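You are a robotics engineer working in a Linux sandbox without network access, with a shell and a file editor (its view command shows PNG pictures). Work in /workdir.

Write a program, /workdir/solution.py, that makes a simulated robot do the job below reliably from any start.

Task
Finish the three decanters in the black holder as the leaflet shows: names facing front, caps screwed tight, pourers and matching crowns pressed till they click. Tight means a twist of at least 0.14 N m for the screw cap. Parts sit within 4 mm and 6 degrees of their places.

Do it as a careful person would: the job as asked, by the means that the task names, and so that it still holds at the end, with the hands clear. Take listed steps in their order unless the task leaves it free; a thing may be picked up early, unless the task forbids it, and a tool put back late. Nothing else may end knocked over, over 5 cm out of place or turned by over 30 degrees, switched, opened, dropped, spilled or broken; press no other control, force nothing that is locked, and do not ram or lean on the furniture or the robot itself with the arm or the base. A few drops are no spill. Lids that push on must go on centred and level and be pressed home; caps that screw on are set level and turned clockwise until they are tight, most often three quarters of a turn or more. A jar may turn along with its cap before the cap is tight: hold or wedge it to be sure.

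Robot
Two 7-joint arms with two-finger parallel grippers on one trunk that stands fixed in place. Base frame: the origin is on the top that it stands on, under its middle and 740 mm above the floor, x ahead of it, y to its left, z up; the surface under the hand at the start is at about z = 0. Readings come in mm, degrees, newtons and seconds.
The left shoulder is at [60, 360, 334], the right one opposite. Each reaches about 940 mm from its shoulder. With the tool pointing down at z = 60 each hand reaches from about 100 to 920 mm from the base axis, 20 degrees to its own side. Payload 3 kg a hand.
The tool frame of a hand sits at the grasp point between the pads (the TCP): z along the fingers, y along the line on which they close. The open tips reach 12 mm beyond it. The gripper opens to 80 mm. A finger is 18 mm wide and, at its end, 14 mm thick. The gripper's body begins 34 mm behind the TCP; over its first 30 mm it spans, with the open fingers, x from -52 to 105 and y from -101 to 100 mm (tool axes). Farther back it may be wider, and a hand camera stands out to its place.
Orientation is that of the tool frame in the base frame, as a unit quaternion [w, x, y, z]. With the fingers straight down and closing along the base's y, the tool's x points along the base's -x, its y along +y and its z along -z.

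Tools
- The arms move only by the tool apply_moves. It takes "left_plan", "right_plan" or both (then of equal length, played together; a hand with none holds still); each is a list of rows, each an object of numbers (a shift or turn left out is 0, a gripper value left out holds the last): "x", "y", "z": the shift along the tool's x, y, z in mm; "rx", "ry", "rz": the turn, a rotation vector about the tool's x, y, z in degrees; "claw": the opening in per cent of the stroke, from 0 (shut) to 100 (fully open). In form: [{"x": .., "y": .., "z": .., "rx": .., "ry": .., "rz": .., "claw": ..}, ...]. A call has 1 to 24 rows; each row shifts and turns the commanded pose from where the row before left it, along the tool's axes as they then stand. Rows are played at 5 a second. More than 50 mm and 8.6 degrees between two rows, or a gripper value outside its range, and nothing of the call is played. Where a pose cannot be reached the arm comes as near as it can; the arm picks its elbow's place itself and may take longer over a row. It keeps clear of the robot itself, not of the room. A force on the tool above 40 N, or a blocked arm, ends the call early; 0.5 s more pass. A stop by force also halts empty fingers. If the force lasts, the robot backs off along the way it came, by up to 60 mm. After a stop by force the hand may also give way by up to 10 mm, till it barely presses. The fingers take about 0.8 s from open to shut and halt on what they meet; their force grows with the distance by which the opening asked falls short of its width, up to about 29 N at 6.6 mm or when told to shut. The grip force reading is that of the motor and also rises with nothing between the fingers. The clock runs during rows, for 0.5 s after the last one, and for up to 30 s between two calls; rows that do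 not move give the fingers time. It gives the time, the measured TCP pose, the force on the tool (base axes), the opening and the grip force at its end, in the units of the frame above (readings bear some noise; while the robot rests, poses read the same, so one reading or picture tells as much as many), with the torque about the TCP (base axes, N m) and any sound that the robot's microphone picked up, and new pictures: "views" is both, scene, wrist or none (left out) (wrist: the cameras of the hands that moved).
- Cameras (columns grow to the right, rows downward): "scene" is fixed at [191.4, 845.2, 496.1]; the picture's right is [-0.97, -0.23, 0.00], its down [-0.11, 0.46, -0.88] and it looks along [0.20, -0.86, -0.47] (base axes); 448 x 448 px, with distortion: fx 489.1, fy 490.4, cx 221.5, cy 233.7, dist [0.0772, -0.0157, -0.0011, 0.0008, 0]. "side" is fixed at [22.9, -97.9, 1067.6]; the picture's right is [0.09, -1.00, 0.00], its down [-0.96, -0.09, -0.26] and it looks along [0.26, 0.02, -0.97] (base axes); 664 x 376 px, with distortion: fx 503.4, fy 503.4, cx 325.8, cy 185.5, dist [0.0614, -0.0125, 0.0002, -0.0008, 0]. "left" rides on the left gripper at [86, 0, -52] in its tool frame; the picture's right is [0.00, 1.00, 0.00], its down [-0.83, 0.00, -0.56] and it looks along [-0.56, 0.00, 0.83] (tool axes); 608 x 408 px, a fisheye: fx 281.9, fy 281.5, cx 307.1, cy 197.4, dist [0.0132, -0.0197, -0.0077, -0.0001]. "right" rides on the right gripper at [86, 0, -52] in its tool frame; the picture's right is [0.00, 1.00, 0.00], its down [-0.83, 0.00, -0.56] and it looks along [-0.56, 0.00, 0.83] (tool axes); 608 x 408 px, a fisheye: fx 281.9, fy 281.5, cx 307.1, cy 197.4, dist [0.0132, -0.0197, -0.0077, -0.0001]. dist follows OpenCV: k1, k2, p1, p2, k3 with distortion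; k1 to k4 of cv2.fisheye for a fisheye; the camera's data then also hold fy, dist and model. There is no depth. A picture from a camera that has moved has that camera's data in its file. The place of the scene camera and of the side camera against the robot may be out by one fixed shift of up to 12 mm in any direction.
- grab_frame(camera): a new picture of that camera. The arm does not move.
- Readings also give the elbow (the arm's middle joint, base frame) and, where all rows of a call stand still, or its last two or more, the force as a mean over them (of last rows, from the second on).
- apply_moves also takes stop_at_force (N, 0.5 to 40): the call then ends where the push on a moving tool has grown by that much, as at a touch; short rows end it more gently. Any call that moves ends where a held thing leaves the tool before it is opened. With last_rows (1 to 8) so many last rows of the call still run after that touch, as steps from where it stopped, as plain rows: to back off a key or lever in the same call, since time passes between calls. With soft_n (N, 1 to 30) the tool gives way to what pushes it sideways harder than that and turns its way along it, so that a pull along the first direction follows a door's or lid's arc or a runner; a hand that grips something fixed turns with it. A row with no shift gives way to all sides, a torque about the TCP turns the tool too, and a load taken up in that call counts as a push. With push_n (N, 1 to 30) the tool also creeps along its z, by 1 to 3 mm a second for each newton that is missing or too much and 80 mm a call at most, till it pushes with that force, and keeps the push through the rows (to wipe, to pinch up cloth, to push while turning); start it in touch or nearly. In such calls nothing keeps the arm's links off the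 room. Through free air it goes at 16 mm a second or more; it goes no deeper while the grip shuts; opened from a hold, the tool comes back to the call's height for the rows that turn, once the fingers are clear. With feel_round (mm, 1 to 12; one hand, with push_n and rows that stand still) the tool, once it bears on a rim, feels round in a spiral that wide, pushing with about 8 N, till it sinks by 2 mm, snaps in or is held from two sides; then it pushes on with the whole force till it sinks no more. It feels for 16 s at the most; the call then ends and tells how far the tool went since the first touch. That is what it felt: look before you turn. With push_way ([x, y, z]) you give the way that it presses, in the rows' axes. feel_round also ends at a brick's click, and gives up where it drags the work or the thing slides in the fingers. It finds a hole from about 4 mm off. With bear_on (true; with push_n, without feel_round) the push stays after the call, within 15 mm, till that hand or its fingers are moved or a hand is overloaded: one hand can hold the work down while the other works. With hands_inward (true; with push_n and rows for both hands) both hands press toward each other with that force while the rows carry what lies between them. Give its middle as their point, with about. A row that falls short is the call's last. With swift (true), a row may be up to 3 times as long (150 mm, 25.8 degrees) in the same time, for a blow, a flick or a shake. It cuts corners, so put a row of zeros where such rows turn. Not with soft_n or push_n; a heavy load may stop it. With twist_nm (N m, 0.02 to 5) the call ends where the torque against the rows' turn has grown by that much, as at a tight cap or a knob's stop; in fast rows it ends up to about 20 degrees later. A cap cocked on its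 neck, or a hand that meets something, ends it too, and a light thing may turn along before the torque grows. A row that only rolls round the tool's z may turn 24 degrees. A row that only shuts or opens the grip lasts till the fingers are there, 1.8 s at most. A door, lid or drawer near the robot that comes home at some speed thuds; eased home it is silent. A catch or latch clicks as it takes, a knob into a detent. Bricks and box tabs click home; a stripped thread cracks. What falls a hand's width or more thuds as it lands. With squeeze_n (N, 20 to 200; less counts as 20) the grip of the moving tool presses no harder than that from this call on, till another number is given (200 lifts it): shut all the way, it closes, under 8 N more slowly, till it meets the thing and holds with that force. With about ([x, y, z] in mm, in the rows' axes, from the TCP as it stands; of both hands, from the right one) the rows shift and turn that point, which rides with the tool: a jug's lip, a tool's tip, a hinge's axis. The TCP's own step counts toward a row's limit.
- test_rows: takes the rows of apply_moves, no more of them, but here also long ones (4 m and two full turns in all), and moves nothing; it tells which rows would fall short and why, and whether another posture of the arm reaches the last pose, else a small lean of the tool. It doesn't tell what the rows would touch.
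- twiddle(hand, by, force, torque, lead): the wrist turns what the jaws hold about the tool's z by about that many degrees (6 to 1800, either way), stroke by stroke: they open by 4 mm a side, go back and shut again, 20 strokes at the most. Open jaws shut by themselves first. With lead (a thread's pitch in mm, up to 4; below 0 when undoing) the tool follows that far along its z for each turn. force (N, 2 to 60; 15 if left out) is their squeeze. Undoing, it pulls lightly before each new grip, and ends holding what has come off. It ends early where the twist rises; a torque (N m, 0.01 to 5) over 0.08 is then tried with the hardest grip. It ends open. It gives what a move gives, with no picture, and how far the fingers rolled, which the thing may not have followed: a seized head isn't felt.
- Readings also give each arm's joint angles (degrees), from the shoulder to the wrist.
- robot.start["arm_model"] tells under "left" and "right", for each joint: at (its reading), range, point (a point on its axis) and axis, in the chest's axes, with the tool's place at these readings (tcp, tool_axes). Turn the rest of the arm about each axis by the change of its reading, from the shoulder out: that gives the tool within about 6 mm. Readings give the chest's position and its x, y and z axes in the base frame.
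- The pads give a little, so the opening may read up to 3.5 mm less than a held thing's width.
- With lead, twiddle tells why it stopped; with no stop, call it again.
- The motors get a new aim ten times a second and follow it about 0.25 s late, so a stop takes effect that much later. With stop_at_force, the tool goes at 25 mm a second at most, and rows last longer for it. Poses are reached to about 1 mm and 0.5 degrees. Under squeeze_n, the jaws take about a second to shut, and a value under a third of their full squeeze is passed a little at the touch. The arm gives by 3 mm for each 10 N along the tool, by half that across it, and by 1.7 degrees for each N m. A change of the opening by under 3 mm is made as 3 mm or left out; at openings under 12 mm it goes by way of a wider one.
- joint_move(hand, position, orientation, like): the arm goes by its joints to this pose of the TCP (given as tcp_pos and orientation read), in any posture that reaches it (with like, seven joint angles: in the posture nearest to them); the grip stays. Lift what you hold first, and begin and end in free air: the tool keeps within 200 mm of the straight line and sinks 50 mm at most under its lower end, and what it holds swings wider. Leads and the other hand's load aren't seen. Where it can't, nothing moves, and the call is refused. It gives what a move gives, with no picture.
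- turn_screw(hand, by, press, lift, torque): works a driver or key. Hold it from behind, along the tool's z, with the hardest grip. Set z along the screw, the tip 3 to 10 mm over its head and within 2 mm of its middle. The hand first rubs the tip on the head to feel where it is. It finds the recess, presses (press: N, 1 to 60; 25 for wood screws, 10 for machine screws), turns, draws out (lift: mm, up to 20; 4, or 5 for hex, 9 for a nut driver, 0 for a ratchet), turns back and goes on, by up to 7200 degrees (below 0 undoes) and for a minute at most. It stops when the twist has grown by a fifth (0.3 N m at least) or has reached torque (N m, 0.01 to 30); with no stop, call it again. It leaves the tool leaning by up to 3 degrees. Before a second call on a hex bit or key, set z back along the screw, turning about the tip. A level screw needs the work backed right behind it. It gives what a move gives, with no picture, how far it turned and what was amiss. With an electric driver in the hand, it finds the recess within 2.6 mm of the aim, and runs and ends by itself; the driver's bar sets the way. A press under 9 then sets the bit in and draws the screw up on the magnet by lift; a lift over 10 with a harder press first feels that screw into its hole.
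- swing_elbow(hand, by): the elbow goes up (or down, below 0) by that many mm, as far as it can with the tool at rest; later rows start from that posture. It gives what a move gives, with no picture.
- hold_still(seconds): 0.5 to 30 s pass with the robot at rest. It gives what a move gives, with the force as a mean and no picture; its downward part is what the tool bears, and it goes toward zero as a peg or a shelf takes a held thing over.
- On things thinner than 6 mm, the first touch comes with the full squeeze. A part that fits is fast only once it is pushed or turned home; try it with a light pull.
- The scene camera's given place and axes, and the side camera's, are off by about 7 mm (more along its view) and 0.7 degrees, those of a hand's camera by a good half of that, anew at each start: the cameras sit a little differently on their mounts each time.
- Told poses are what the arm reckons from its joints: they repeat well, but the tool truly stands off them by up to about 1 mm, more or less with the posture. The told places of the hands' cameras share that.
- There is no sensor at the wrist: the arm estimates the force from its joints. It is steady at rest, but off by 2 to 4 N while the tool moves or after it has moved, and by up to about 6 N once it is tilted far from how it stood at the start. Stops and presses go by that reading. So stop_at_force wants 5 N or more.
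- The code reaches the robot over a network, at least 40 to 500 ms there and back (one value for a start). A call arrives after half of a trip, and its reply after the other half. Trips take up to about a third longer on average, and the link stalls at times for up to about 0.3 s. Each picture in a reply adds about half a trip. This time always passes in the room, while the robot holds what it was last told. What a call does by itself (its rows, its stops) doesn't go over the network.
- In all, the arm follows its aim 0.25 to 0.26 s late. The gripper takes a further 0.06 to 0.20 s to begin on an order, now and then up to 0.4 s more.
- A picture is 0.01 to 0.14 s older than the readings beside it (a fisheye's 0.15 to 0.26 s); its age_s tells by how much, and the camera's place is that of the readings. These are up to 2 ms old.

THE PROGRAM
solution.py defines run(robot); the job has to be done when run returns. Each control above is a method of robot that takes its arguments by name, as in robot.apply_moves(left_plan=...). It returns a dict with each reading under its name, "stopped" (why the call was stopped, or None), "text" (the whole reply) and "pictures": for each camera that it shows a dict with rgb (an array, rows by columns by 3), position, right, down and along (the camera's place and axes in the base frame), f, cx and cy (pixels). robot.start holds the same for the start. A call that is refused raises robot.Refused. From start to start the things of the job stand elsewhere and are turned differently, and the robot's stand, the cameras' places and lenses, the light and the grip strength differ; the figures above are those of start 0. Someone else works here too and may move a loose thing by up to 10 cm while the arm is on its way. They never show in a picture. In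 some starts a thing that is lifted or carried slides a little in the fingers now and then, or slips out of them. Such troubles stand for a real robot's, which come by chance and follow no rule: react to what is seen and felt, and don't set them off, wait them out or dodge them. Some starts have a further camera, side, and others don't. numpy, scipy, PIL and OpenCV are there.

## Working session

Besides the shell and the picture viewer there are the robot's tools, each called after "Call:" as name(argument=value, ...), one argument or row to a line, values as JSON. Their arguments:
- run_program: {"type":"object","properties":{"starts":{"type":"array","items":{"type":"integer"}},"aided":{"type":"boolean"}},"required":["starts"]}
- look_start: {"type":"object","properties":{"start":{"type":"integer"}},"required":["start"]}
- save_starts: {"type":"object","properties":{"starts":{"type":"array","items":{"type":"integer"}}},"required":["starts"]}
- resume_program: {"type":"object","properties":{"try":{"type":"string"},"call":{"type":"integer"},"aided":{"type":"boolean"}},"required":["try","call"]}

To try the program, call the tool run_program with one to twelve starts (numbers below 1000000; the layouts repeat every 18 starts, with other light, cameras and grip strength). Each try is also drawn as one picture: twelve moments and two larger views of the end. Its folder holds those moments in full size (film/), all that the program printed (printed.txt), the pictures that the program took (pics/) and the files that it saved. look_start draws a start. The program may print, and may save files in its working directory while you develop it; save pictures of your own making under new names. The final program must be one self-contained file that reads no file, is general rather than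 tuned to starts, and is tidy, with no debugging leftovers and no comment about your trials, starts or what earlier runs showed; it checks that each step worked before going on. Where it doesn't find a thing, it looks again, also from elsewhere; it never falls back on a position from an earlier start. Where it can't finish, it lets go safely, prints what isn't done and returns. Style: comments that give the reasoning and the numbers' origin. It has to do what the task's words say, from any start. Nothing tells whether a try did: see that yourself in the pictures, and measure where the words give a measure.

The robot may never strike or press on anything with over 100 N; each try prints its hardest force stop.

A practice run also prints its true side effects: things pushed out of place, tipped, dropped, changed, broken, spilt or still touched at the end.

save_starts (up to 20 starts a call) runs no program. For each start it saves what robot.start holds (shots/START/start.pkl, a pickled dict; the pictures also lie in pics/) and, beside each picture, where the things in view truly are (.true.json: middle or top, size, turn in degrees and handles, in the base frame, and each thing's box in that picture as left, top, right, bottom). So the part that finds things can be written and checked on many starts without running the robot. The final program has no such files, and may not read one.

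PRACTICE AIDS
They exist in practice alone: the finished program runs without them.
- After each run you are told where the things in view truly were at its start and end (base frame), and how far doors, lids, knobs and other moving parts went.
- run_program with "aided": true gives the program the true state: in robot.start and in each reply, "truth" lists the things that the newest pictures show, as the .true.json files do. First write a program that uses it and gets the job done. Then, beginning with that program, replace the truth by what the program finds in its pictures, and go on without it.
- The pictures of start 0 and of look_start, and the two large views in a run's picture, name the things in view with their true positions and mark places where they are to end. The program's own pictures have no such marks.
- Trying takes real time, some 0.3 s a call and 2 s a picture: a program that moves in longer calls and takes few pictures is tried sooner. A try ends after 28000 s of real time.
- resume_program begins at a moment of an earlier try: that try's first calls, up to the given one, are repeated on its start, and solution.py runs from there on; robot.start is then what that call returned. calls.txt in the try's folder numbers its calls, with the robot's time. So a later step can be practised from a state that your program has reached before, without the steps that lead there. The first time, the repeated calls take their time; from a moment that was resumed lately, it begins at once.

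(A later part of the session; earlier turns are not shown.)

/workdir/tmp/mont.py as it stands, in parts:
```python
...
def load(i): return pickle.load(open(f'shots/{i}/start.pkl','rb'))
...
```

View /workdir/tmp/m_side0.png

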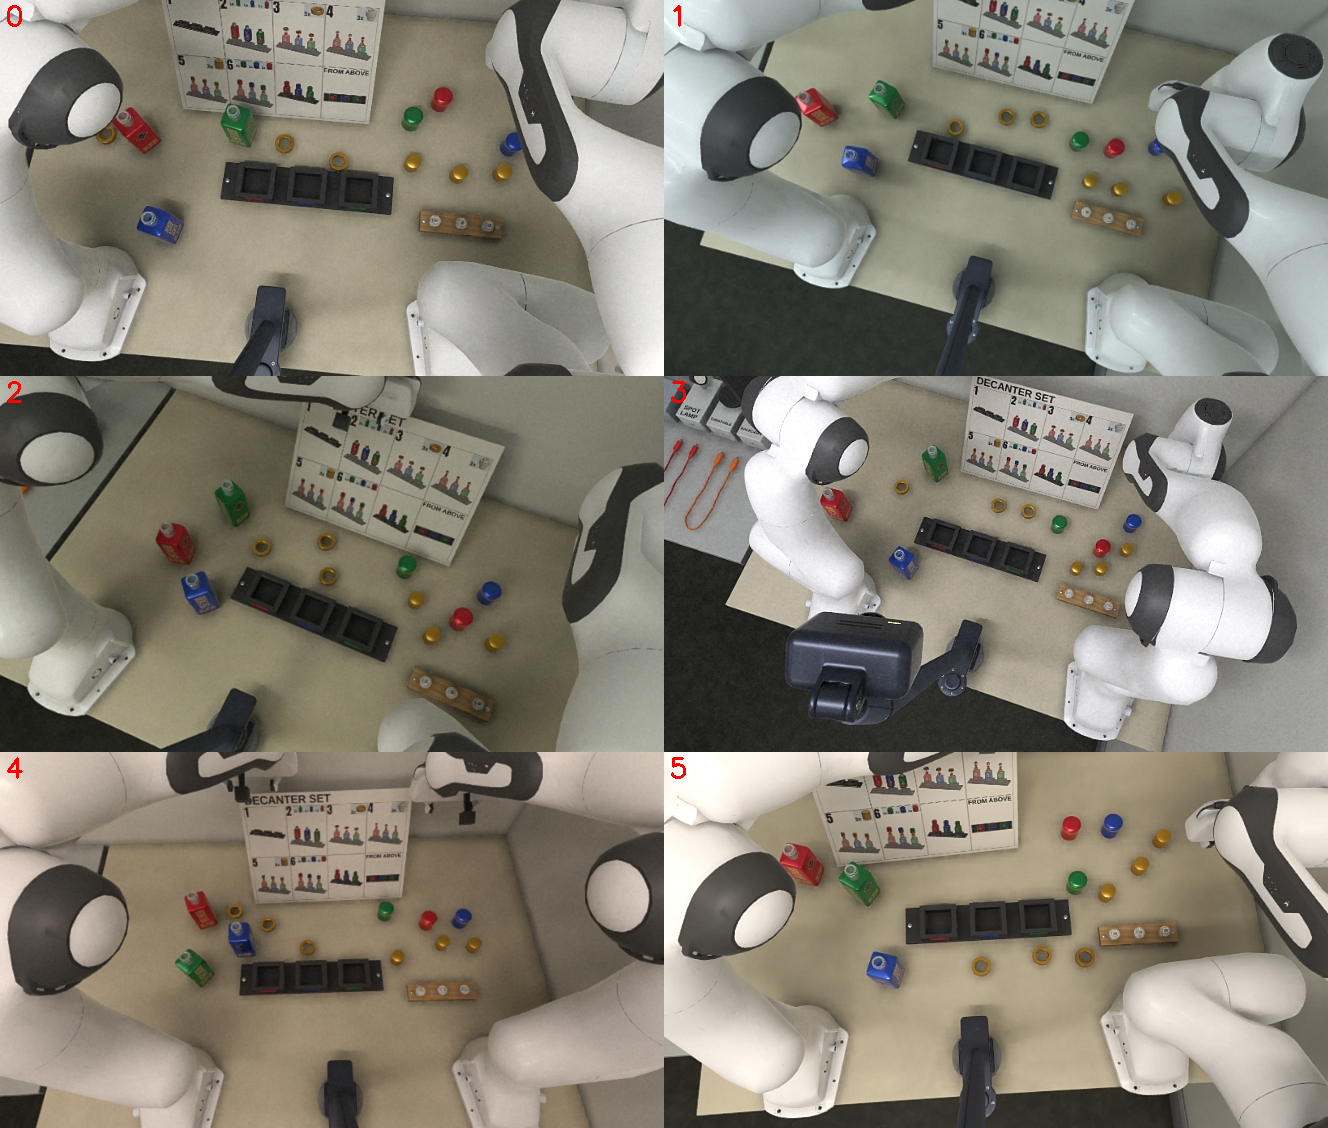

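View /workdir/tmp/m_scene0.png

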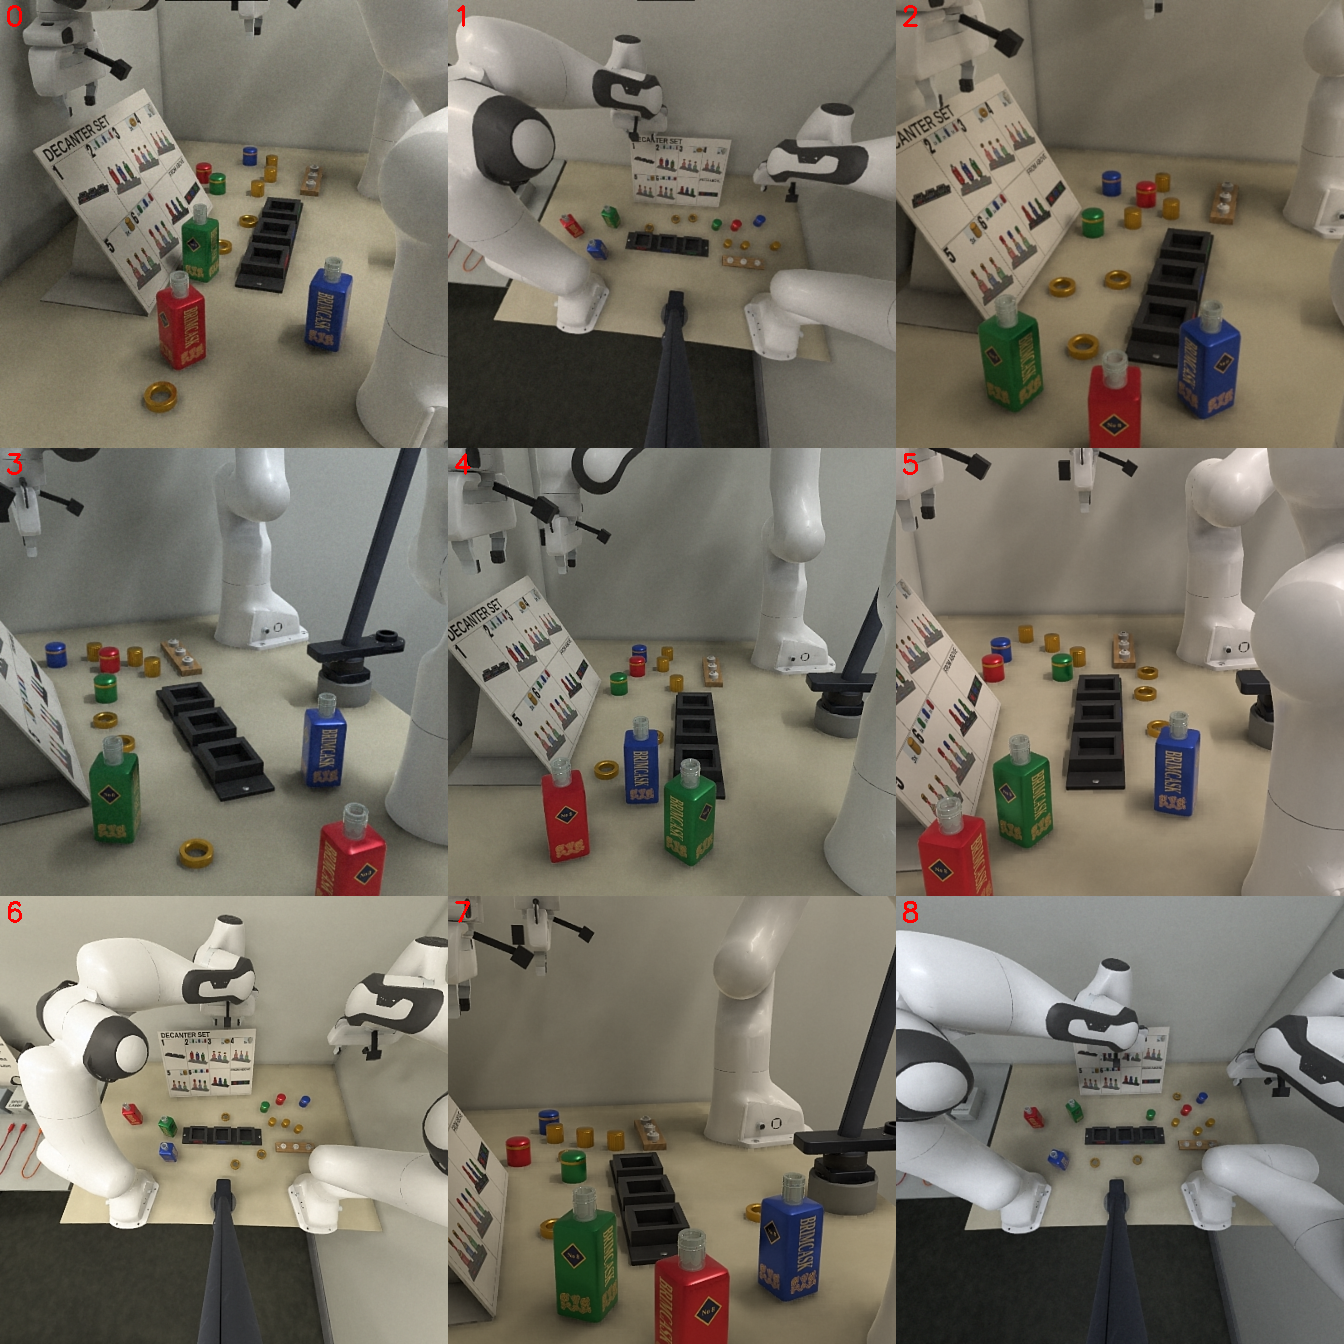

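View /workdir/tmp/m_side1.png

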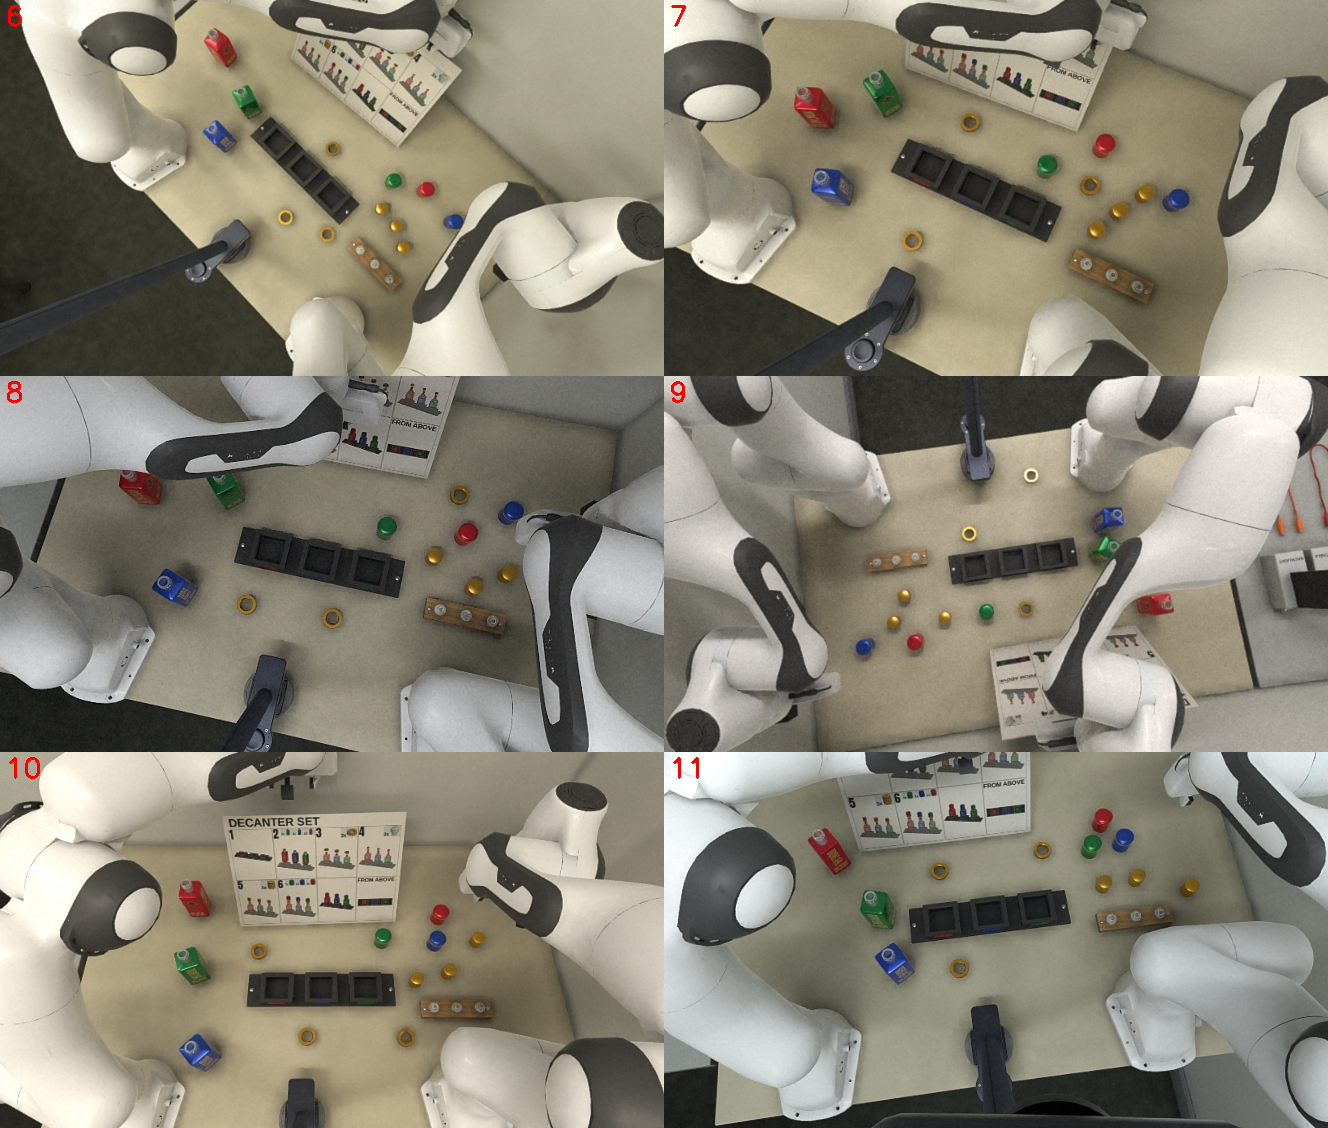

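View /workdir/tmp/m_side2.png

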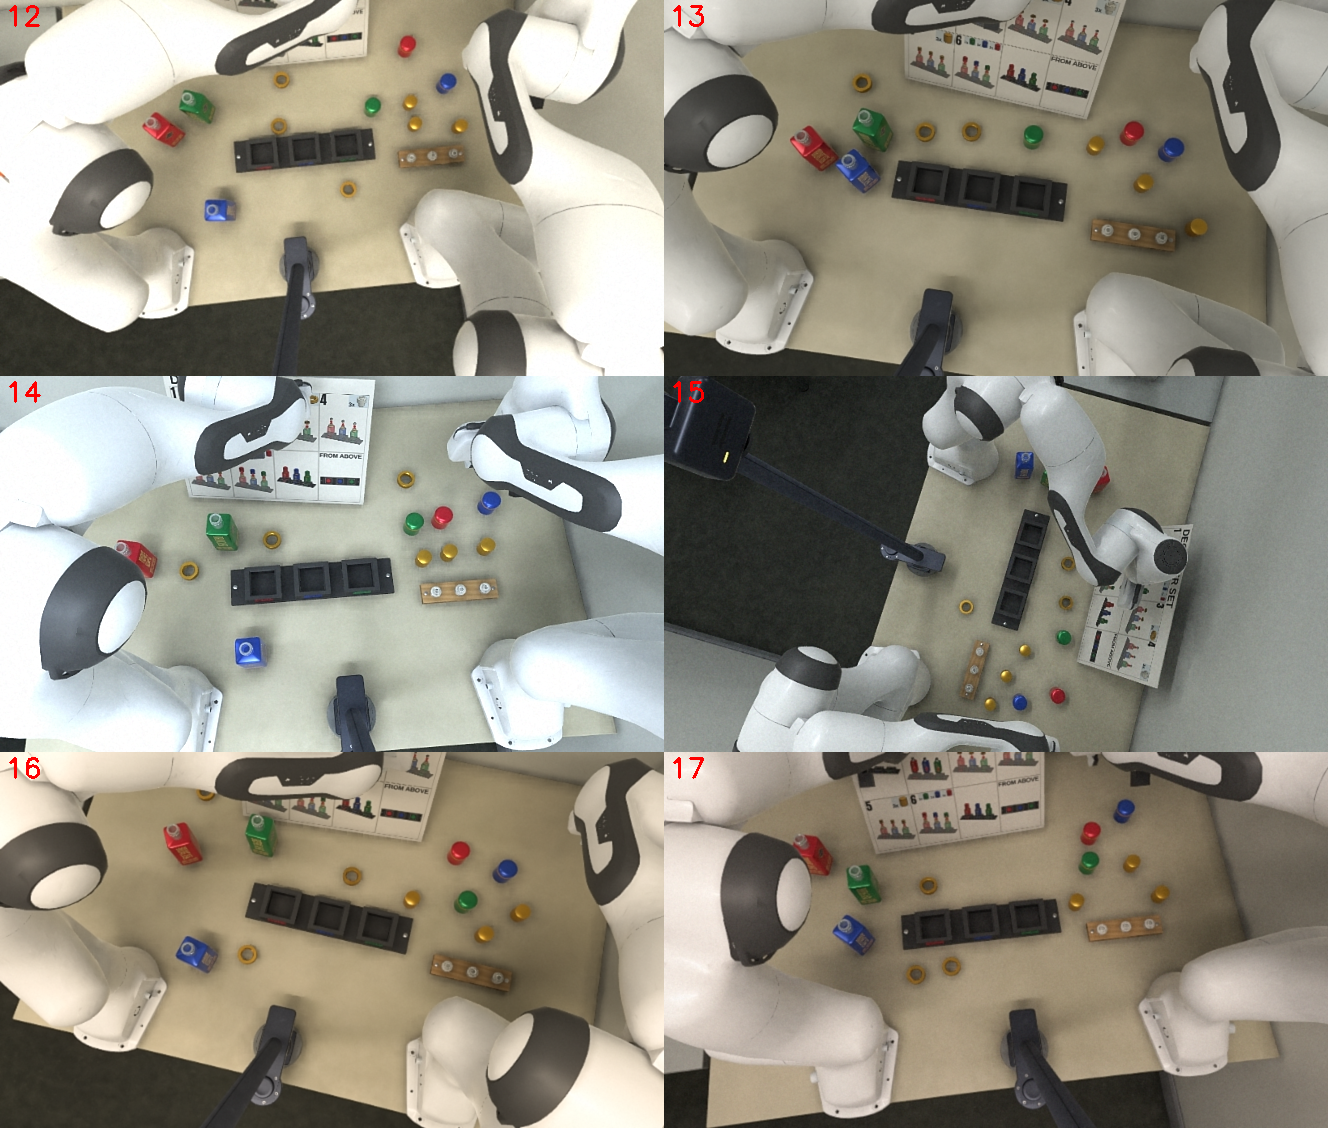

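```bash
cd /workdir; cat > tmp/tr.py <<'E'
import json,glob
for i in range(18):
    T={}
    for f in glob.glob(f'shots/{i}/pics/*.true.json'):
        for t in json.load(open(f))['things']:
            T[(t['name'],tuple(t['centre']))]=t
    print(i,len(T),'; '.join(f"{k[0].replace('decanter','d').replace('neck ','').replace('screw ','')} {int(k[1][0])},{int(k[1][1])}"+(f"@{int(T[k]['yaw'])}" if 'decanter' in k[0] else '') for k in sorted(T)))
E
python3 tmp/tr.py
```

```text
0 16 blue crown 430,-475; blue d 176,243@-12; d leaflet 550,49@-89; green crown 470,-256; green d 405,116@-102; collar 360,-102; collar 374,415; collar 391,21; pourer 245,-425; pourer 245,-370; pourer 245,-315; red crown 522,-319; red d 372,328@-131; cap 353,-362; cap 364,-455; cap 369,-262
1 16 blue crown 451,-349; blue d 215,341@-175; d leaflet 610,46@-88; green crown 410,-156; green d 378,324@-103; collar 369,153; collar 429,35; collar 444,-46; pourer 245,-325; pourer 245,-270; pourer 245,-215; red crown 415,-243; red d 314,480@-46; cap 321,-280; cap 321,-206; cap 332,-407
2 16 blue crown 486,-385; blue d 226,191@-46; d leaflet 617,-75@-90; green crown 474,-195; green d 451,232@-112; collar 388,-38; collar 394,135; collar 468,2; pourer 245,-425; pourer 245,-370; pourer 245,-315; red crown 403,-344; red d 308,299@-79; cap 344,-297; cap 383,-425; cap 408,-241
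3 16 blue crown 498,-328; blue d 175,235@-15; d leaflet 608,-14@-89; green crown 430,-132; green d 483,259@-116; collar 403,340; collar 437,51; collar 448,-38; pourer 245,-325; pourer 245,-270; pourer 245,-215; red crown 398,-266; red d 275,476@93; cap 320,-215; cap 341,-279; cap 418,-333
4 16 blue crown 445,-353; blue d 385,235@3; d leaflet 620,8@-89; green crown 475,-148; green d 312,347@-39; collar 379,69; collar 452,179; collar 496,271; pourer 245,-325; pourer 245,-270; pourer 245,-215; red crown 442,-261; red d 476,349@-70; cap 337,-167; cap 367,-373; cap 376,-292
5 16 blue crown 505,-340; blue d 185,179@-17; d leaflet 555,94@-87; green crown 369,-245; green d 381,234@55; collar 193,-19; collar 200,-248; collar 209,-154; pourer 245,-425; pourer 245,-370; pourer 245,-315; red crown 505,-245; red d 433,359@-107; cap 342,-311; cap 403,-393; cap 467,-453
6 16 blue crown 483,-393; blue d 191,234@-1; d leaflet 617,80@-86; green crown 448,-196; green d 313,253@-108; collar 160,-51; collar 210,-169; collar 397,-5; pourer 245,-375; pourer 245,-320; pourer 245,-265; red crown 494,-278; red d 371,422@-81; cap 333,-343; cap 363,-290; cap 368,-227
7 16 blue crown 446,-435; blue d 165,219@-161; d leaflet 594,26@-87; green crown 400,-160; green d 392,224@-120; collar 137,32; collar 406,-261; collar 428,36; pourer 245,-425; pourer 245,-370; pourer 245,-315; red crown 495,-254; red d 302,339@-68; cap 318,-308; cap 376,-336; cap 434,-372
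8 16 blue crown 489,-429; blue d 166,237@-19; d leaflet 628,-26@-89; green crown 396,-168; green d 401,191@-138; collar 168,94; collar 178,-94; collar 513,-316; pourer 245,-425; pourer 245,-370; pourer 245,-315; red crown 420,-341; red d 367,371@-81; cap 308,-377; cap 352,-443; cap 356,-282
9 16 blue crown 471,-382; blue d 226,334@176; d leaflet 628,167@-89; green crown 427,-38; green d 307,311@-127; collar 54,151; collar 199,-54; collar 437,76; pourer 245,-325; pourer 245,-270; pourer 245,-215; red crown 480,-245; red d 472,418@-88; cap 350,-261; cap 417,-299; cap 427,-156
10 16 blue crown 421,-340; blue d 135,228@-47; d leaflet 576,-29@-88; green crown 429,-201; green d 342,274@-69; collar 175,-243; collar 178,-6; collar 400,124; pourer 245,-425; pourer 245,-370; pourer 245,-315; red crown 499,-358; red d 530,292@1; cap 316,-279; cap 338,-363; cap 426,-449
11 16 blue crown 438,-381; blue d 195,176@-59; d leaflet 597,41@-90; green crown 432,-303; green d 323,204@-105; collar 180,43; collar 424,64; collar 446,-189; pourer 245,-425; pourer 245,-370; pourer 245,-315; red crown 498,-343; red d 481,305@-57; cap 298,-509; cap 334,-315; cap 339,-394
12 16 blue crown 432,-428; blue d 155,180@174; d leaflet 630,-20@-90; green crown 388,-228; green d 422,217@-109; collar 180,-144; collar 366,22; collar 491,4; pourer 245,-425; pourer 245,-370; pourer 245,-315; red crown 542,-337; red d 371,303@44; cap 315,-451; cap 333,-335; cap 391,-329
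13 16 blue crown 437,-433; blue d 288,210@-39; d leaflet 606,-52@-96; green crown 425,-138; green d 380,198@-102; collar 409,99; collar 424,-3; collar 504,259; pourer 245,-425; pourer 245,-370; pourer 245,-315; red crown 463,-348; red d 323,309@-41; cap 277,-494; cap 356,-382; cap 426,-274
14 16 blue crown 448,-371; blue d 138,196@1; d leaflet 598,120@-97; green crown 410,-186; green d 412,251@-96; collar 342,339; collar 403,147; collar 533,-187; pourer 245,-325; pourer 245,-270; pourer 245,-215; red crown 420,-255; red d 363,442@168; cap 325,-199; cap 334,-259; cap 342,-346
15 16 blue crown 398,-319; blue d 214,361@16; d leaflet 623,51@-89; green crown 472,-104; green d 306,358@-14; collar 167,-99; collar 430,117; collar 455,-1; pourer 245,-325; pourer 245,-270; pourer 245,-215; red crown 498,-270; red d 437,379@-60; cap 318,-350; cap 340,-261; cap 373,-173
16 16 blue crown 486,-401; blue d 140,209@-12; d leaflet 600,10@-86; green crown 395,-328; green d 431,145@-92; collar 172,116; collar 402,-69; collar 525,312; pourer 245,-425; pourer 245,-370; pourer 245,-315; red crown 505,-292; red d 371,308@-60; cap 333,-381; cap 375,-211; cap 400,-450
17 16 blue crown 538,-322; blue d 284,341@139; d leaflet 610,91@-86; green crown 411,-213; green d 401,314@93; collar 191,220; collar 201,138; collar 404,174; pourer 245,-325; pourer 245,-270; pourer 245,-215; red crown 488,-230; red d 488,428@-104; cap 315,-366; cap 318,-168; cap 400,-316
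```

Call:
look_start(
  start=4,
)

```text
time: 0.0
left_tcp_pos: [605.2, 169.1, 355.4]
left_orientation: [0.0, 0.0, 1.0, 0.0]
left_contact_force: [0.0, 0.0, 0.0]
left_torque: [0.0, 0.0, 0.0]
left_gripper_width: 80.1
left_grasp_force: 0.1
left_joint angles: [15.2, 4.2, 4.2, 109.8, -0.4, 66.0, 19.6]
left_elbow: [160.0, 326.9, 643.0]
right_tcp_pos: [603.2, -274.3, 276.8]
right_orientation: [0.0, 0.0, 1.0, 0.0]
right_contact_force: [0.0, 0.0, 0.0]
right_torque: [0.0, 0.0, 0.0]
right_gripper_width: 80.1
right_grasp_force: 0.2
right_joint angles: [4.9, 3.8, 4.1, 122.4, -0.3, 53.8, 9.2]
right_elbow: [161.9, -345.0, 644.1]
chest position: [0.0, 0.1, 334.2]
chest axes: [[1.0, 0.0, 0.0], [0.0, 1.0, 0.0], [0.0, 0.0, 1.0]]
pictures: runs/002_start4/pics/000_scene.png, runs/002_start4/pics/000_right.png, runs/002_start4/pics/000_left.png, runs/002_start4/pics/000_side.png
```

View /workdir/runs/002_start4/pics/000_side.png

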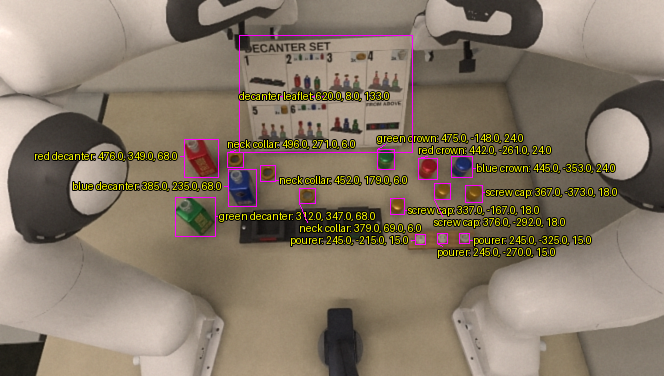

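```bash
cd /workdir; mkdir -p dev; cat > dev/explib.py <<'E'
import numpy as np, cv2, pickle
from scipy.spatial.transform import Rotation as Rot
DOWN = np.diag([-1.0, 1.0, -1.0])
def quat2R(q): return Rot.from_quat([q[1], q[2], q[3], q[0]]).as_matrix()
def Rz(a): return Rot.from_euler('z', a, degrees=True).as_matrix()
def Ry(a): return Rot.from_euler('y', a, degrees=True).as_matrix()
def Rx(a): return Rot.from_euler('x', a, degrees=True).as_matrix()
def ori(yaw=0, pitch=0): return Rz(yaw) @ Ry(-pitch) @ DOWN
class Hand:
    def __init__(s, robot, side):
        s.r, s.side = robot, side
        s.take(robot.start); s.p, s.R = s.mp.copy(), s.mR.copy()
    def take(s, rep):
        s.rep = rep
        s.mp = np.array(rep[s.side + '_tcp_pos'], float); s.mR = quat2R(rep[s.side + '_orientation'])
        s.F = np.array(rep[s.side + '_contact_force']); s.T = np.array(rep[s.side + '_torque']); s.w = rep[s.side + '_gripper_width']
        s.j = rep[s.side + '_joint angles']
    def sync(s): s.p, s.R = s.mp.copy(), s.mR.copy()
    def log(s, tag=''):
        e = Rot.from_matrix(s.mR @ s.R.T).as_rotvec(degrees=True)
        print(tag, s.side, 't', s.rep['time'], 'cmd', s.p.round(1), 'meas', s.mp, 'eR', e.round(2), 'F', s.F, 'T', s.T, 'w', s.w, s.rep[s.side+'_grasp_force'], 'j', s.j, 'stop', s.rep['stopped'], {k: v for k, v in s.rep.items() if not k.startswith(('left_', 'right_', 'chest')) and k not in ('text', 'pictures', 'truth', 'time', 'stopped', 'arm_model')})
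    def rows(s, p, R, step=45, turn=8, claw=None):
        p = s.p if p is None else np.array(p, float); R = s.R if R is None else R
        rv = Rot.from_matrix(s.R.T @ R).as_rotvec(degrees=True)
        n = max(1, int(np.ceil(max(np.linalg.norm(p - s.p) / step, np.linalg.norm(rv) / turn))))
        out = []; d = (p - s.p) / n; dR = Rot.from_rotvec(rv / n, degrees=True).as_matrix(); Rc = s.R
        for i in range(n):
            t = Rc.T @ d
            row = dict(x=float(t[0]), y=float(t[1]), z=float(t[2]), rx=float(rv[0] / n), ry=float(rv[1] / n), rz=float(rv[2] / n))
            if claw is not None: row['claw'] = claw / 0.8
            out.append(row); Rc = Rc @ dR
        s.p, s.R = p.copy(), R.copy()
        return out
    def play(s, rows, **kw):
        for i in range(0, len(rows), 24):
            s.take(s.r.apply_moves(**{s.side + '_plan': rows[i:i + 24]}, **kw))
            if s.rep['stopped']:
                print('STOPPED', s.rep['stopped']); break
        return s.rep
    def go(s, p=None, R=None, step=45, turn=8, claw=None, **kw):
        return s.play(s.rows(p, R, step, turn, claw), **kw)
    def snap(s, name=None):
        rep = s.r.grab_frame(camera=s.side)
        if name:
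            pickle.dump(rep, open(name + '.pkl', 'wb'))
        return rep
E
cat > dev/e1.py <<'E'
def run(robot):
    L, R = Hand(robot, 'left'), Hand(robot, 'right')
    L.log(); R.log()
    L.go([420, 100, 380], ori(0, 0)); L.log()
    print(L.rep['text']); print(L.rep.keys())
    for k, (y, z, x) in enumerate([(110, 200, 560), (10, 200, 560), (-90, 200, 560), (-90, 100, 495), (10, 100, 495), (110, 100, 495)]):
        L.go([x, y, z], ori(0, 20)); L.log()
        L.go(); rep = L.snap(f'leaf{k}')
    print(rep['text']); print(rep.keys())
    L.go([420, 100, 300], ori(0, 0)); L.log()
    L.go([290, 50, 250], ori(0, -30)); L.go(); L.log(); L.snap('hold0')
    L.go([290, 50, 110], ori(0, 0)); L.go(); L.log(); L.snap('hold1')
    L.go([290, 50, 200], ori(0, 0));
    L.go([290, 330, 250], ori(0, 0)); L.go(); L.log(); L.snap('dec0')
    R.go([400, -270, 250], ori(0, 0)); R.go(); R.log(); R.snap('r0')
    R.go([330, -270, 200], ori(0, -20)); R.go(); R.log(); R.snap('r1')
    R.go([260, -270, 80], ori(0, 0)); R.go(); R.log(); R.snap('r2')
    R.go([245, -270, 50], ori(0, 0)); R.go(); R.log(); R.snap('r3')
    R.go([245, -270, 120], ori(0, 0));
    R.go([370, -270, 90], ori(0, 0)); R.go(); R.log(); R.snap('r4')
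E
cat dev/explib.py dev/e1.py > solution.py
```

```text
(no output)
```

Call:
run_program(
  starts=[4],
  aided=true,
)

```text
start 4: the program ran to its end; ended at 41 s after 46 calls; force stops 0; side effects: none; picture: runs/003_start4/film.png
truly, at the start (base frame, mm): red decanter middle [476.0, 349.0, 68.0], turned -70.0 degrees; neck collar middle [496.0, 271.0, 6.0], turned -127.0 degrees; blue decanter middle [385.0, 235.0, 68.0], turned 3.0 degrees; neck collar middle [452.0, 179.0, 6.0], turned -171.0 degrees; green decanter middle [312.0, 347.0, 68.0], turned -39.0 degrees; neck collar middle [379.0, 69.0, 6.0], turned -177.0 degrees; pourer middle [245.0, -215.0, 15.0], turned -90.0 degrees; screw cap middle [337.0, -167.0, 18.0], turned -97.0 degrees; red crown middle [442.0, -261.0, 24.0], turned -85.0 degrees; pourer middle [245.0, -270.0, 15.0], turned -90.0 degrees; screw cap middle [376.0, -292.0, 18.0], turned -95.0 degrees; blue crown middle [445.0, -353.0, 24.0], turned -79.0 degrees; pourer middle [245.0, -325.0, 15.0], turned -90.0 degrees; screw cap middle [367.0, -373.0, 18.0], turned -96.0 degrees; green crown middle [475.0, -148.0, 24.0], turned 168.0 degrees; decanter leaflet middle [620.0, 8.0, 133.0], turned -89.0 degrees
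truly, at the end (base frame, mm): red decanter middle [476.0, 349.0, 68.0], turned -70.0 degrees; neck collar middle [496.0, 271.0, 6.0], turned -127.0 degrees; blue decanter middle [385.0, 235.0, 68.0], turned 3.0 degrees; neck collar middle [452.0, 179.0, 6.0], turned -171.0 degrees; green decanter middle [312.0, 347.0, 68.0], turned -39.0 degrees; neck collar middle [379.0, 69.0, 6.0], turned -177.0 degrees; pourer middle [245.0, -215.0, 15.0], turned -90.0 degrees; screw cap middle [337.0, -167.0, 18.0], turned -97.0 degrees; red crown middle [442.0, -261.0, 24.0], turned -85.0 degrees; pourer middle [245.0, -270.0, 15.0], turned -90.0 degrees; screw cap middle [376.0, -292.0, 18.0], turned -95.0 degrees; blue crown middle [445.0, -353.0, 24.0], turned -79.0 degrees; pourer middle [245.0, -325.0, 15.0], turned -90.0 degrees; screw cap middle [367.0, -373.0, 18.0], turned -96.0 degrees; green crown middle [436.0, -113.0, 24.0], turned 162.0 degrees; decanter leaflet middle [620.0, 8.0, 133.0], turned -89.0 degrees
.9, 7.8, 83.4] stop None {"left joints allow a turn about the tool's z of": [300.0, -140.0]}
taken
dict_keys(['stopped', 'text', 'taken', 'truth', 'pictures'])
 left t 19.1 cmd [420. 100. 300.] meas [419.4 100.4 300. ] eR [-0.34  0.   -0.23] F [ 0.  -1.2 -0.3] T [ 0.18  0.05 -0.09] w 80.1 0.1 j [22.8, -16.2, 12.6, 140.9, 4.5, 54.8, 32.1] stop None {"left joints allow a turn about the tool's z of": [250.0, -90.0]}
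 left t 21.2 cmd [290.  50. 250.] meas [289.8  50.  249.6] eR [ 0.08  0.02 -0.14] F [ 0.9 -0.9 -0.3] T [ 0.15  0.2  -0.02] w 80.1 0.1 j [29.4, -8.9, 14.6, 140.0, 23.3, 73.0, 31.5] stop None {"left joints allow a turn about the tool's z of": [240.0, -90.0]}
 left t 23.7 cmd [290.  50. 110.] meas [289.9  50.4 110.2] eR [ 0.11 -0.11 -0.23] F [-1.   0.  -0.2] T [0.05 0.03 0.14] w 80.1 0.0 j [30.2, 0.9, 23.0, 158.9, -1.3, 20.3, 54.2] stop None {"left joints allow a turn about the tool's z of": [260.0, -60.0]}
 left t 27.9 cmd [290. 330. 250.] meas [289.5 330.3 249.8] eR [ 0.11  0.   -0.11] F [ 1.  -0.1 -1.6] T [0.1  0.07 0.01] w 80.1 0.1 j [-38.5, -82.7, 50.5, 173.8, 50.0, 86.6, -33.8] stop None {"left joints allow a turn about the tool's z of": [170.0, -40.0]}
 right t 30.3 cmd [ 400. -270.  250.] meas [ 400.4 -269.9  249.2] eR [0. 0. 0.] F [-1.5  1.  -0.9] T [-0.2   0.01  0.02] w 80.1 0.1 j [8.6, -28.4, 6.6, 160.1, 4.2, 48.2, 11.7] stop None {"right joints allow a turn about the tool's z of": [140.0, -270.0]}
 right t 32.3 cmd [ 330. -270.  200.] meas [ 330.6 -269.6  200. ] eR [-0.13 -0.08 -0.09] F [-0.5  0.2  1.4] T [-0.04 -0.13  0.1 ] w 80.1 0.1 j [10.6, -22.8, 5.4, 161.2, 8.1, 61.1, 10.1] stop None {"right joints allow a turn about the tool's z of": [140.0, -280.0]}
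 right t 36.3 cmd [ 260. -270.   80.] meas [ 282.4 -269.6  117.1] eR [0.   6.42 0.23] F [ 0.2  0.8 -0.3] T [-0.14  0.13  0.1 ] w 80.1 0.1 j [-36.1, -73.6, 86.1, 173.6, 81.1, 79.7, -29.0] stop None {"right joints allow a turn about the tool's z of": [50.0, -180.0]}
 right t 37.9 cmd [ 245. -270.   50.] meas [ 281.4 -269.7  116.2] eR [0.   6.42 0.23] F [-0.5  0.5 -0.3] T [-0.15  0.07  0.05] w 80.1 0.1 j [-36.0, -76.3, 87.2, 173.7, 82.5, 82.2, -29.2] stop None {"right joints allow a turn about the tool's z of": [10.0, -180.0]}
 right t 41.2 cmd [ 370. -270.   90.] meas [ 410.6 -269.9  142. ] eR [0.   6.42 0.23] F [-1.8  1.4 -0.4] T [-0.33 -0.17  0.05] w 80.1 0.0 j [-64.9, -53.4, 86.5, 153.2, 64.9, 64.7, -31.8] stop None {"right joints allow a turn about the tool's z of": [100.0, -210.0]}
```

```bash
cd /workdir; ls runs/003_start4 runs/003_start4/*/ | head -120; head -c 5000 runs/003_start4/printed.txt; cat runs/003_start4/calls.txt | head -20
```

```text
runs/003_start4:
calls.txt
dec0.pkl
film
film.png
hold0.pkl
hold1.pkl
leaf0.pkl
leaf1.pkl
leaf2.pkl
leaf3.pkl
leaf4.pkl
leaf5.pkl
pics
printed.txt
r0.pkl
r1.pkl
r2.pkl
r3.pkl
r4.pkl
solution.py

runs/003_start4/film/:
00_0s.png
01_6s.png
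02_6s.png
03_11s.png
04_17s.png
05_23s.png
06_23s.png
07_30s.png
08_36s.png
09_41s.png
10_41s.png
11_41s.png

runs/003_start4/pics/:
000_left.json
000_left.png
000_right.json
000_right.png
000_scene.json
000_scene.png
000_side.json
000_side.png
004_left.json
004_left.png
008_left.json
008_left.png
012_left.json
012_left.png
015_left.json
015_left.png
018_left.json
018_left.png
022_left.json
022_left.png
026_left.json
026_left.png
030_left.json
030_left.png
034_left.json
034_left.png
038_right.json
038_right.png
041_right.json
041_right.png
045_right.json
045_right.png
048_right.json
048_right.png
053_right.json
053_right.png
 left t 0.0 cmd [605.2 169.1 355.4] meas [605.2 169.1 355.4] eR [0. 0. 0.] F [0. 0. 0.] T [0. 0. 0.] w 80.1 0.1 j [15.2, 4.2, 4.2, 109.8, -0.4, 66.0, 19.6] stop None {}
 right t 0.0 cmd [ 603.2 -274.3  276.8] meas [ 603.2 -274.3  276.8] eR [0. 0. 0.] F [0. 0. 0.] T [0. 0. 0.] w 80.1 0.2 j [4.9, 3.8, 4.1, 122.4, -0.3, 53.8, 9.2] stop None {}
 left t 1.8 cmd [420. 100. 380.] meas [420.2 100.1 379.9] eR [ 0.   -0.11  0.  ] F [ 1.1 -0.7  0.6] T [ 0.25  0.11 -0.08] w 80.1 0.0 j [22.2, -20.4, 12.3, 132.6, 4.5, 67.4, 32.1] stop None {"left joints allow a turn about the tool's z of": [250.0, -90.0]}
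time: 1.8
left_tcp_pos: [420.2, 100.1, 379.9]
left_orientation: [0.001, 0.0, 1.0, 0.0]
left_contact_force: [1.1, -0.7, 0.6]
left_torque: [0.25, 0.11, -0.08]
left_gripper_width: 80.1
left_grasp_force: 0.0
left_joint angles: [22.2, -20.4, 12.3, 132.6, 4.5, 67.4, 32.1]
left_elbow: [21.0, 357.0, 658.0]
right_tcp_pos: [603.1, -274.3, 276.8]
right_orientation: [0.0, 0.0, 1.0, 0.0]
right_contact_force: [-0.2, 0.4, -0.7]
right_torque: [-0.03, -0.05, 0.0]
right_gripper_width: 80.1
right_grasp_force: 0.0
right_joint angles: [4.9, 3.8, 4.1, 122.4, -0.3, 53.8, 9.2]
right_elbow: [161.9, -345.0, 644.1]
left joints allow a turn about the tool's z of: [250.0, -90.0]
chest position: [-0.1, 0.1, 334.2]
chest axes: [[1.0, 0.0001, 0.0], [-0.0001, 1.0, 0.0], [0.0, 0.0, 1.0]]
dict_keys(['stopped', 'text', 'time', 'left_tcp_pos', 'left_orientation', 'left_contact_force', 'left_torque', 'left_gripper_width', 'left_grasp_force', 'left_joint angles', 'left_elbow', 'right_tcp_pos', 'right_orientation', 'right_contact_force', 'right_torque', 'right_gripper_width', 'right_grasp_force', 'right_joint angles', 'right_elbow', "left joints allow a turn about the tool's z of", 'chest position', 'chest axes', 'truth', 'pictures'])
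 left t 3.5 cmd [560. 110. 200.] meas [559.8 109.4 200.1] eR [0.11 0.08 0.02] F [-0.7  0.   0.4] T [-0.08 -0.01 -0.02] w 80.1 0.0 j [15.3, 7.9, 10.6, 135.7, -29.2, 20.8, 51.6] stop None {"left joints allow a turn about the tool's z of": [280.0, -70.0]}
 left t 6.3 cmd [560.  10. 200.] meas [560.5  11.1 200.6] eR [ 0.   -0.15  0.  ] F [ 0.  -0.7 -0.5] T [ 0.08  0.1  -0.11] w 80.1 0.1 j [23.0, 15.5, 12.5, 124.1, -32.6, 27.8, 61.9] stop None {"left joints allow a turn about the tool's z of": [290.0, -60.0]}
 left t 9.8 cmd [560. -90. 200.] meas [561.  -89.  200.3] eR [ 0.   -0.04  0.  ] F [ 0.5 -0.8 -0.1] T [ 0.01  0.1  -0.05] w 80.1 0.0 j [30.8, 25.2, 13.6, 108.8, -33.6, 36.2, 68.0] stop None {"left joints allow a turn about the tool's z of": [290.0, -100.0]}
 left t 12.6 cmd [495. -90. 100.] meas [495.  -89.6 100.6] eR [-0.13 -0.15  0.09] F [ 0.8 -0.4 -0.3] T [0.14 0.13 0.06] w 80.1 0.1 j [38.6, 29.8, 7.5, 117.1, -45.4, 25.3, 84.9] stop None {"left joints allow a turn about the tool's z of": [300.0, -100.0]}
 left t 14.6 cmd [495.  10. 100.] meas [495.   10.5 100.5] eR [-0.23 -0.15 -0.04] F [ 1.3 -0.8 -0.3] T [0.   0.08 0.03] w 80.1 0.0 j [33.9, 21.9, 2.4, 131.3, -51.0, 16.1, 84.1] stop None {"left joints allow a turn about the tool's z of": [300.0, -120.0]}
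 left t 16.6 cmd [495. 110. 100.] meas [494.9 110.1 100.1] eR [-0.23 -0.04 -0.04] F [ 1.2 -0.2 -0.1] T [ 0.07  0.12 -0.07] w 80.1 0.1 j [29.5, 16.2, -5.0, 141.5, -59.9, 7.8, 83.4] stop None {"left joints allow a turn about the tool's z of": [300.0, -140.0]}
taken
dict_keys(['stopped', 'text', 'taken', 'truth', 'pictures'])
 left t 19.1 cmd [420. 100. 300.] meas [419.4 100.4 300. ] eR [-0.34  0.   -0.23] F [ 0.  -1.2 -0.3] T [ 0.18  0.05 -0.09] w 80.1 0.1 j [22.8, -16.2, 12.6, 140.9, 4.5, 54.8, 32.1] stop None {"left joints allow a turn about the tool's z of": [250.0, -90.0]}
 left t 21.2 cmd [290.  50. 250.] meas [289.8  50.  249.6] eR [ 0.08  0.02 -0.14] F [ 0.9 -0.9 -0.3] T [ 0.15  0.2  -0.02] w 80.1 0.1 j [29.4, -8.9, 14.6, 140.0, 23.3, 73.0, 31.5] stop None {"left joints allow a turn about the tool's z of": [240.0, -90.0]}
 left t 23.7 cmd [290.  50. 110.] meas [289.9  50.4 110.2] eR [ 0.11 -0.11 -0.23] F [-1.   0.  -0.2] T [0.05 0.03 0.14] w 80.1 0.0 j [30.2, 0.9, 23.0, 158.9, -1.3, 20.3, 54.2] stop None {"left joints allow a turn about the tool's z of": [260.0, -60.0]}
 left t 27.9 cmd [290. 330. 250.] meas [289.5 330.3 249.8] eR [ 0.11  0.   -0.11] F [ 1.  -0.1 -1.6] T [0.1  0.07 0.01] w 80.1 0.1 j [-38.5, -82.7, 50.5, 173.8, 50.0, 86.6, -33.8] stop None {"left joints allow a turn about the tool's z of": [170.0, -40.0]}
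 right t 30.3 cmd [ 400. -270.  250.] meas [ 400.4 -269.9  249.2] eR [0. 0. 0.] F [-1.5  1.  -0.9] T [-0.2   0.01  0.02] w 80.1 0.1 j [8.6, -28.4, 6.6, 160.1, 4.2, 48.2, 11.7] stop None {"right joints allow a turn about the tool's z of": [140.0, -270.0]}
 right t 32.3 cmd [ 330. -270.  200.] meas [ 330.6 -269.6  200. ] eR [-0.13 -0.08 -0.09] F [-0.5  0.2  1.4] T [-0.04 -0.13  0.1 ] w 80.1 0.1 j [10.6, -22.8, 5.4, 161.2, 8.1, 61.1, 10.1] stop None {"right joints allow a turn about the tool's z of": [140.0, -280.0]}
 right t 36.3 cmd [ 260. -270.   80.] m1 1.8 s apply_moves
2 3.5 s apply_moves
3 4.3 s apply_moves
4 4.3 s grab_frame
5 6.3 s apply_moves
6 7.8 s apply_moves
7 7.8 s grab_frame
8 9.8 s apply_moves
9 11.3 s apply_moves
10 11.3 s grab_frame
11 12.6 s apply_moves
12 13.3 s apply_moves
13 13.4 s grab_frame
14 14.6 s apply_moves
15 15.3 s apply_moves
16 15.4 s grab_frame
17 16.6 s apply_moves
18 17.3 s apply_moves
19 17.4 s grab_frame
20 19.1 s apply_moves
```

```bash
cd /workdir; cat > dev/vu.py <<'E'
import numpy as np, cv2, pickle, json, sys, os
def loadpic(path):
    if path.endswith('.pkl'):
        r=pickle.load(open(path,'rb')); return list(r['pictures'].values())[0]
    p=json.load(open(path[:-4]+'.json'))
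    p={k:(np.array(v) if isinstance(v,list) else v) for k,v in p.items()}
    p['rgb']=cv2.imread(path)[:,:,::-1].copy(); return p
def project(p,X):
    d=np.asarray(X,float)-p['position']
    x,y,z=d@p['right'],d@p['down'],d@p['along']
    k=p['dist']
    if p['model']=='fisheye':
        r=np.hypot(x,y); t=np.arctan2(r,z); t2=t*t
        td=t*(1+t2*(k[0]+t2*(k[1]+t2*(k[2]+t2*k[3])))); s=td/np.maximum(r,1e-9)
        return np.stack([p['cx']+p['f']*x*s,p['cy']+p['fy']*y*s],-1)
    a,b=x/z,y/z; r2=a*a+b*b; g=1+r2*(k[0]+r2*(k[1]+r2*k[4]))
    return np.stack([p['cx']+p['f']*(a*g+2*k[2]*a*b+k[3]*(r2+2*a*a)),p['cy']+p['fy']*(b*g+k[2]*(r2+2*b*b)+2*k[3]*a*b)],-1)
def plane(p,o,u,v,w,h,s):
    a,b=np.meshgrid((np.arange(int(w*s))+.5)/s,(np.arange(int(h*s))+.5)/s)
    X=np.array(o,float)+a[...,None]*np.array(u,float)+b[...,None]*np.array(v,float)
    uv=project(p,X).astype(np.float32)
    return cv2.remap(p['rgb'],uv[...,0],uv[...,1],cv2.INTER_CUBIC)
def mont(ims,cols,out,scale=1):
    ims=[cv2.resize(i,None,fx=scale,fy=scale,interpolation=cv2.INTER_CUBIC) if scale!=1 else i for i in ims]
    h=max(i.shape[0] for i in ims); w=max(i.shape[1] for i in ims)
    ims=[cv2.copyMakeBorder(np.ascontiguousarray(i),0,h-i.shape[0],0,w-i.shape[1],0) for i in ims]
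    while len(ims)%cols: ims.append(np.zeros_like(ims[0]))
    cv2.imwrite(out,np.vstack([np.hstack(ims[i:i+cols]) for i in range(0,len(ims),cols)])[:,:,::-1])
E
python3 -c "
import sys; sys.path.insert(0,'dev')
from vu import *
d='runs/003_start4/'
mont([loadpic(d+f'leaf{k}.pkl')['rgb'][::-1,::-1] for k in [0,1,2,5,4,3]],2,'tmp/a.png',1.3)
mont([loadpic(d+f'{k}.pkl')['rgb'][::-1,::-1] for k in ['hold0','hold1','dec0','r0','r1','r2']],2,'tmp/b.png',1.3)
"
```

```text
(no output)
```

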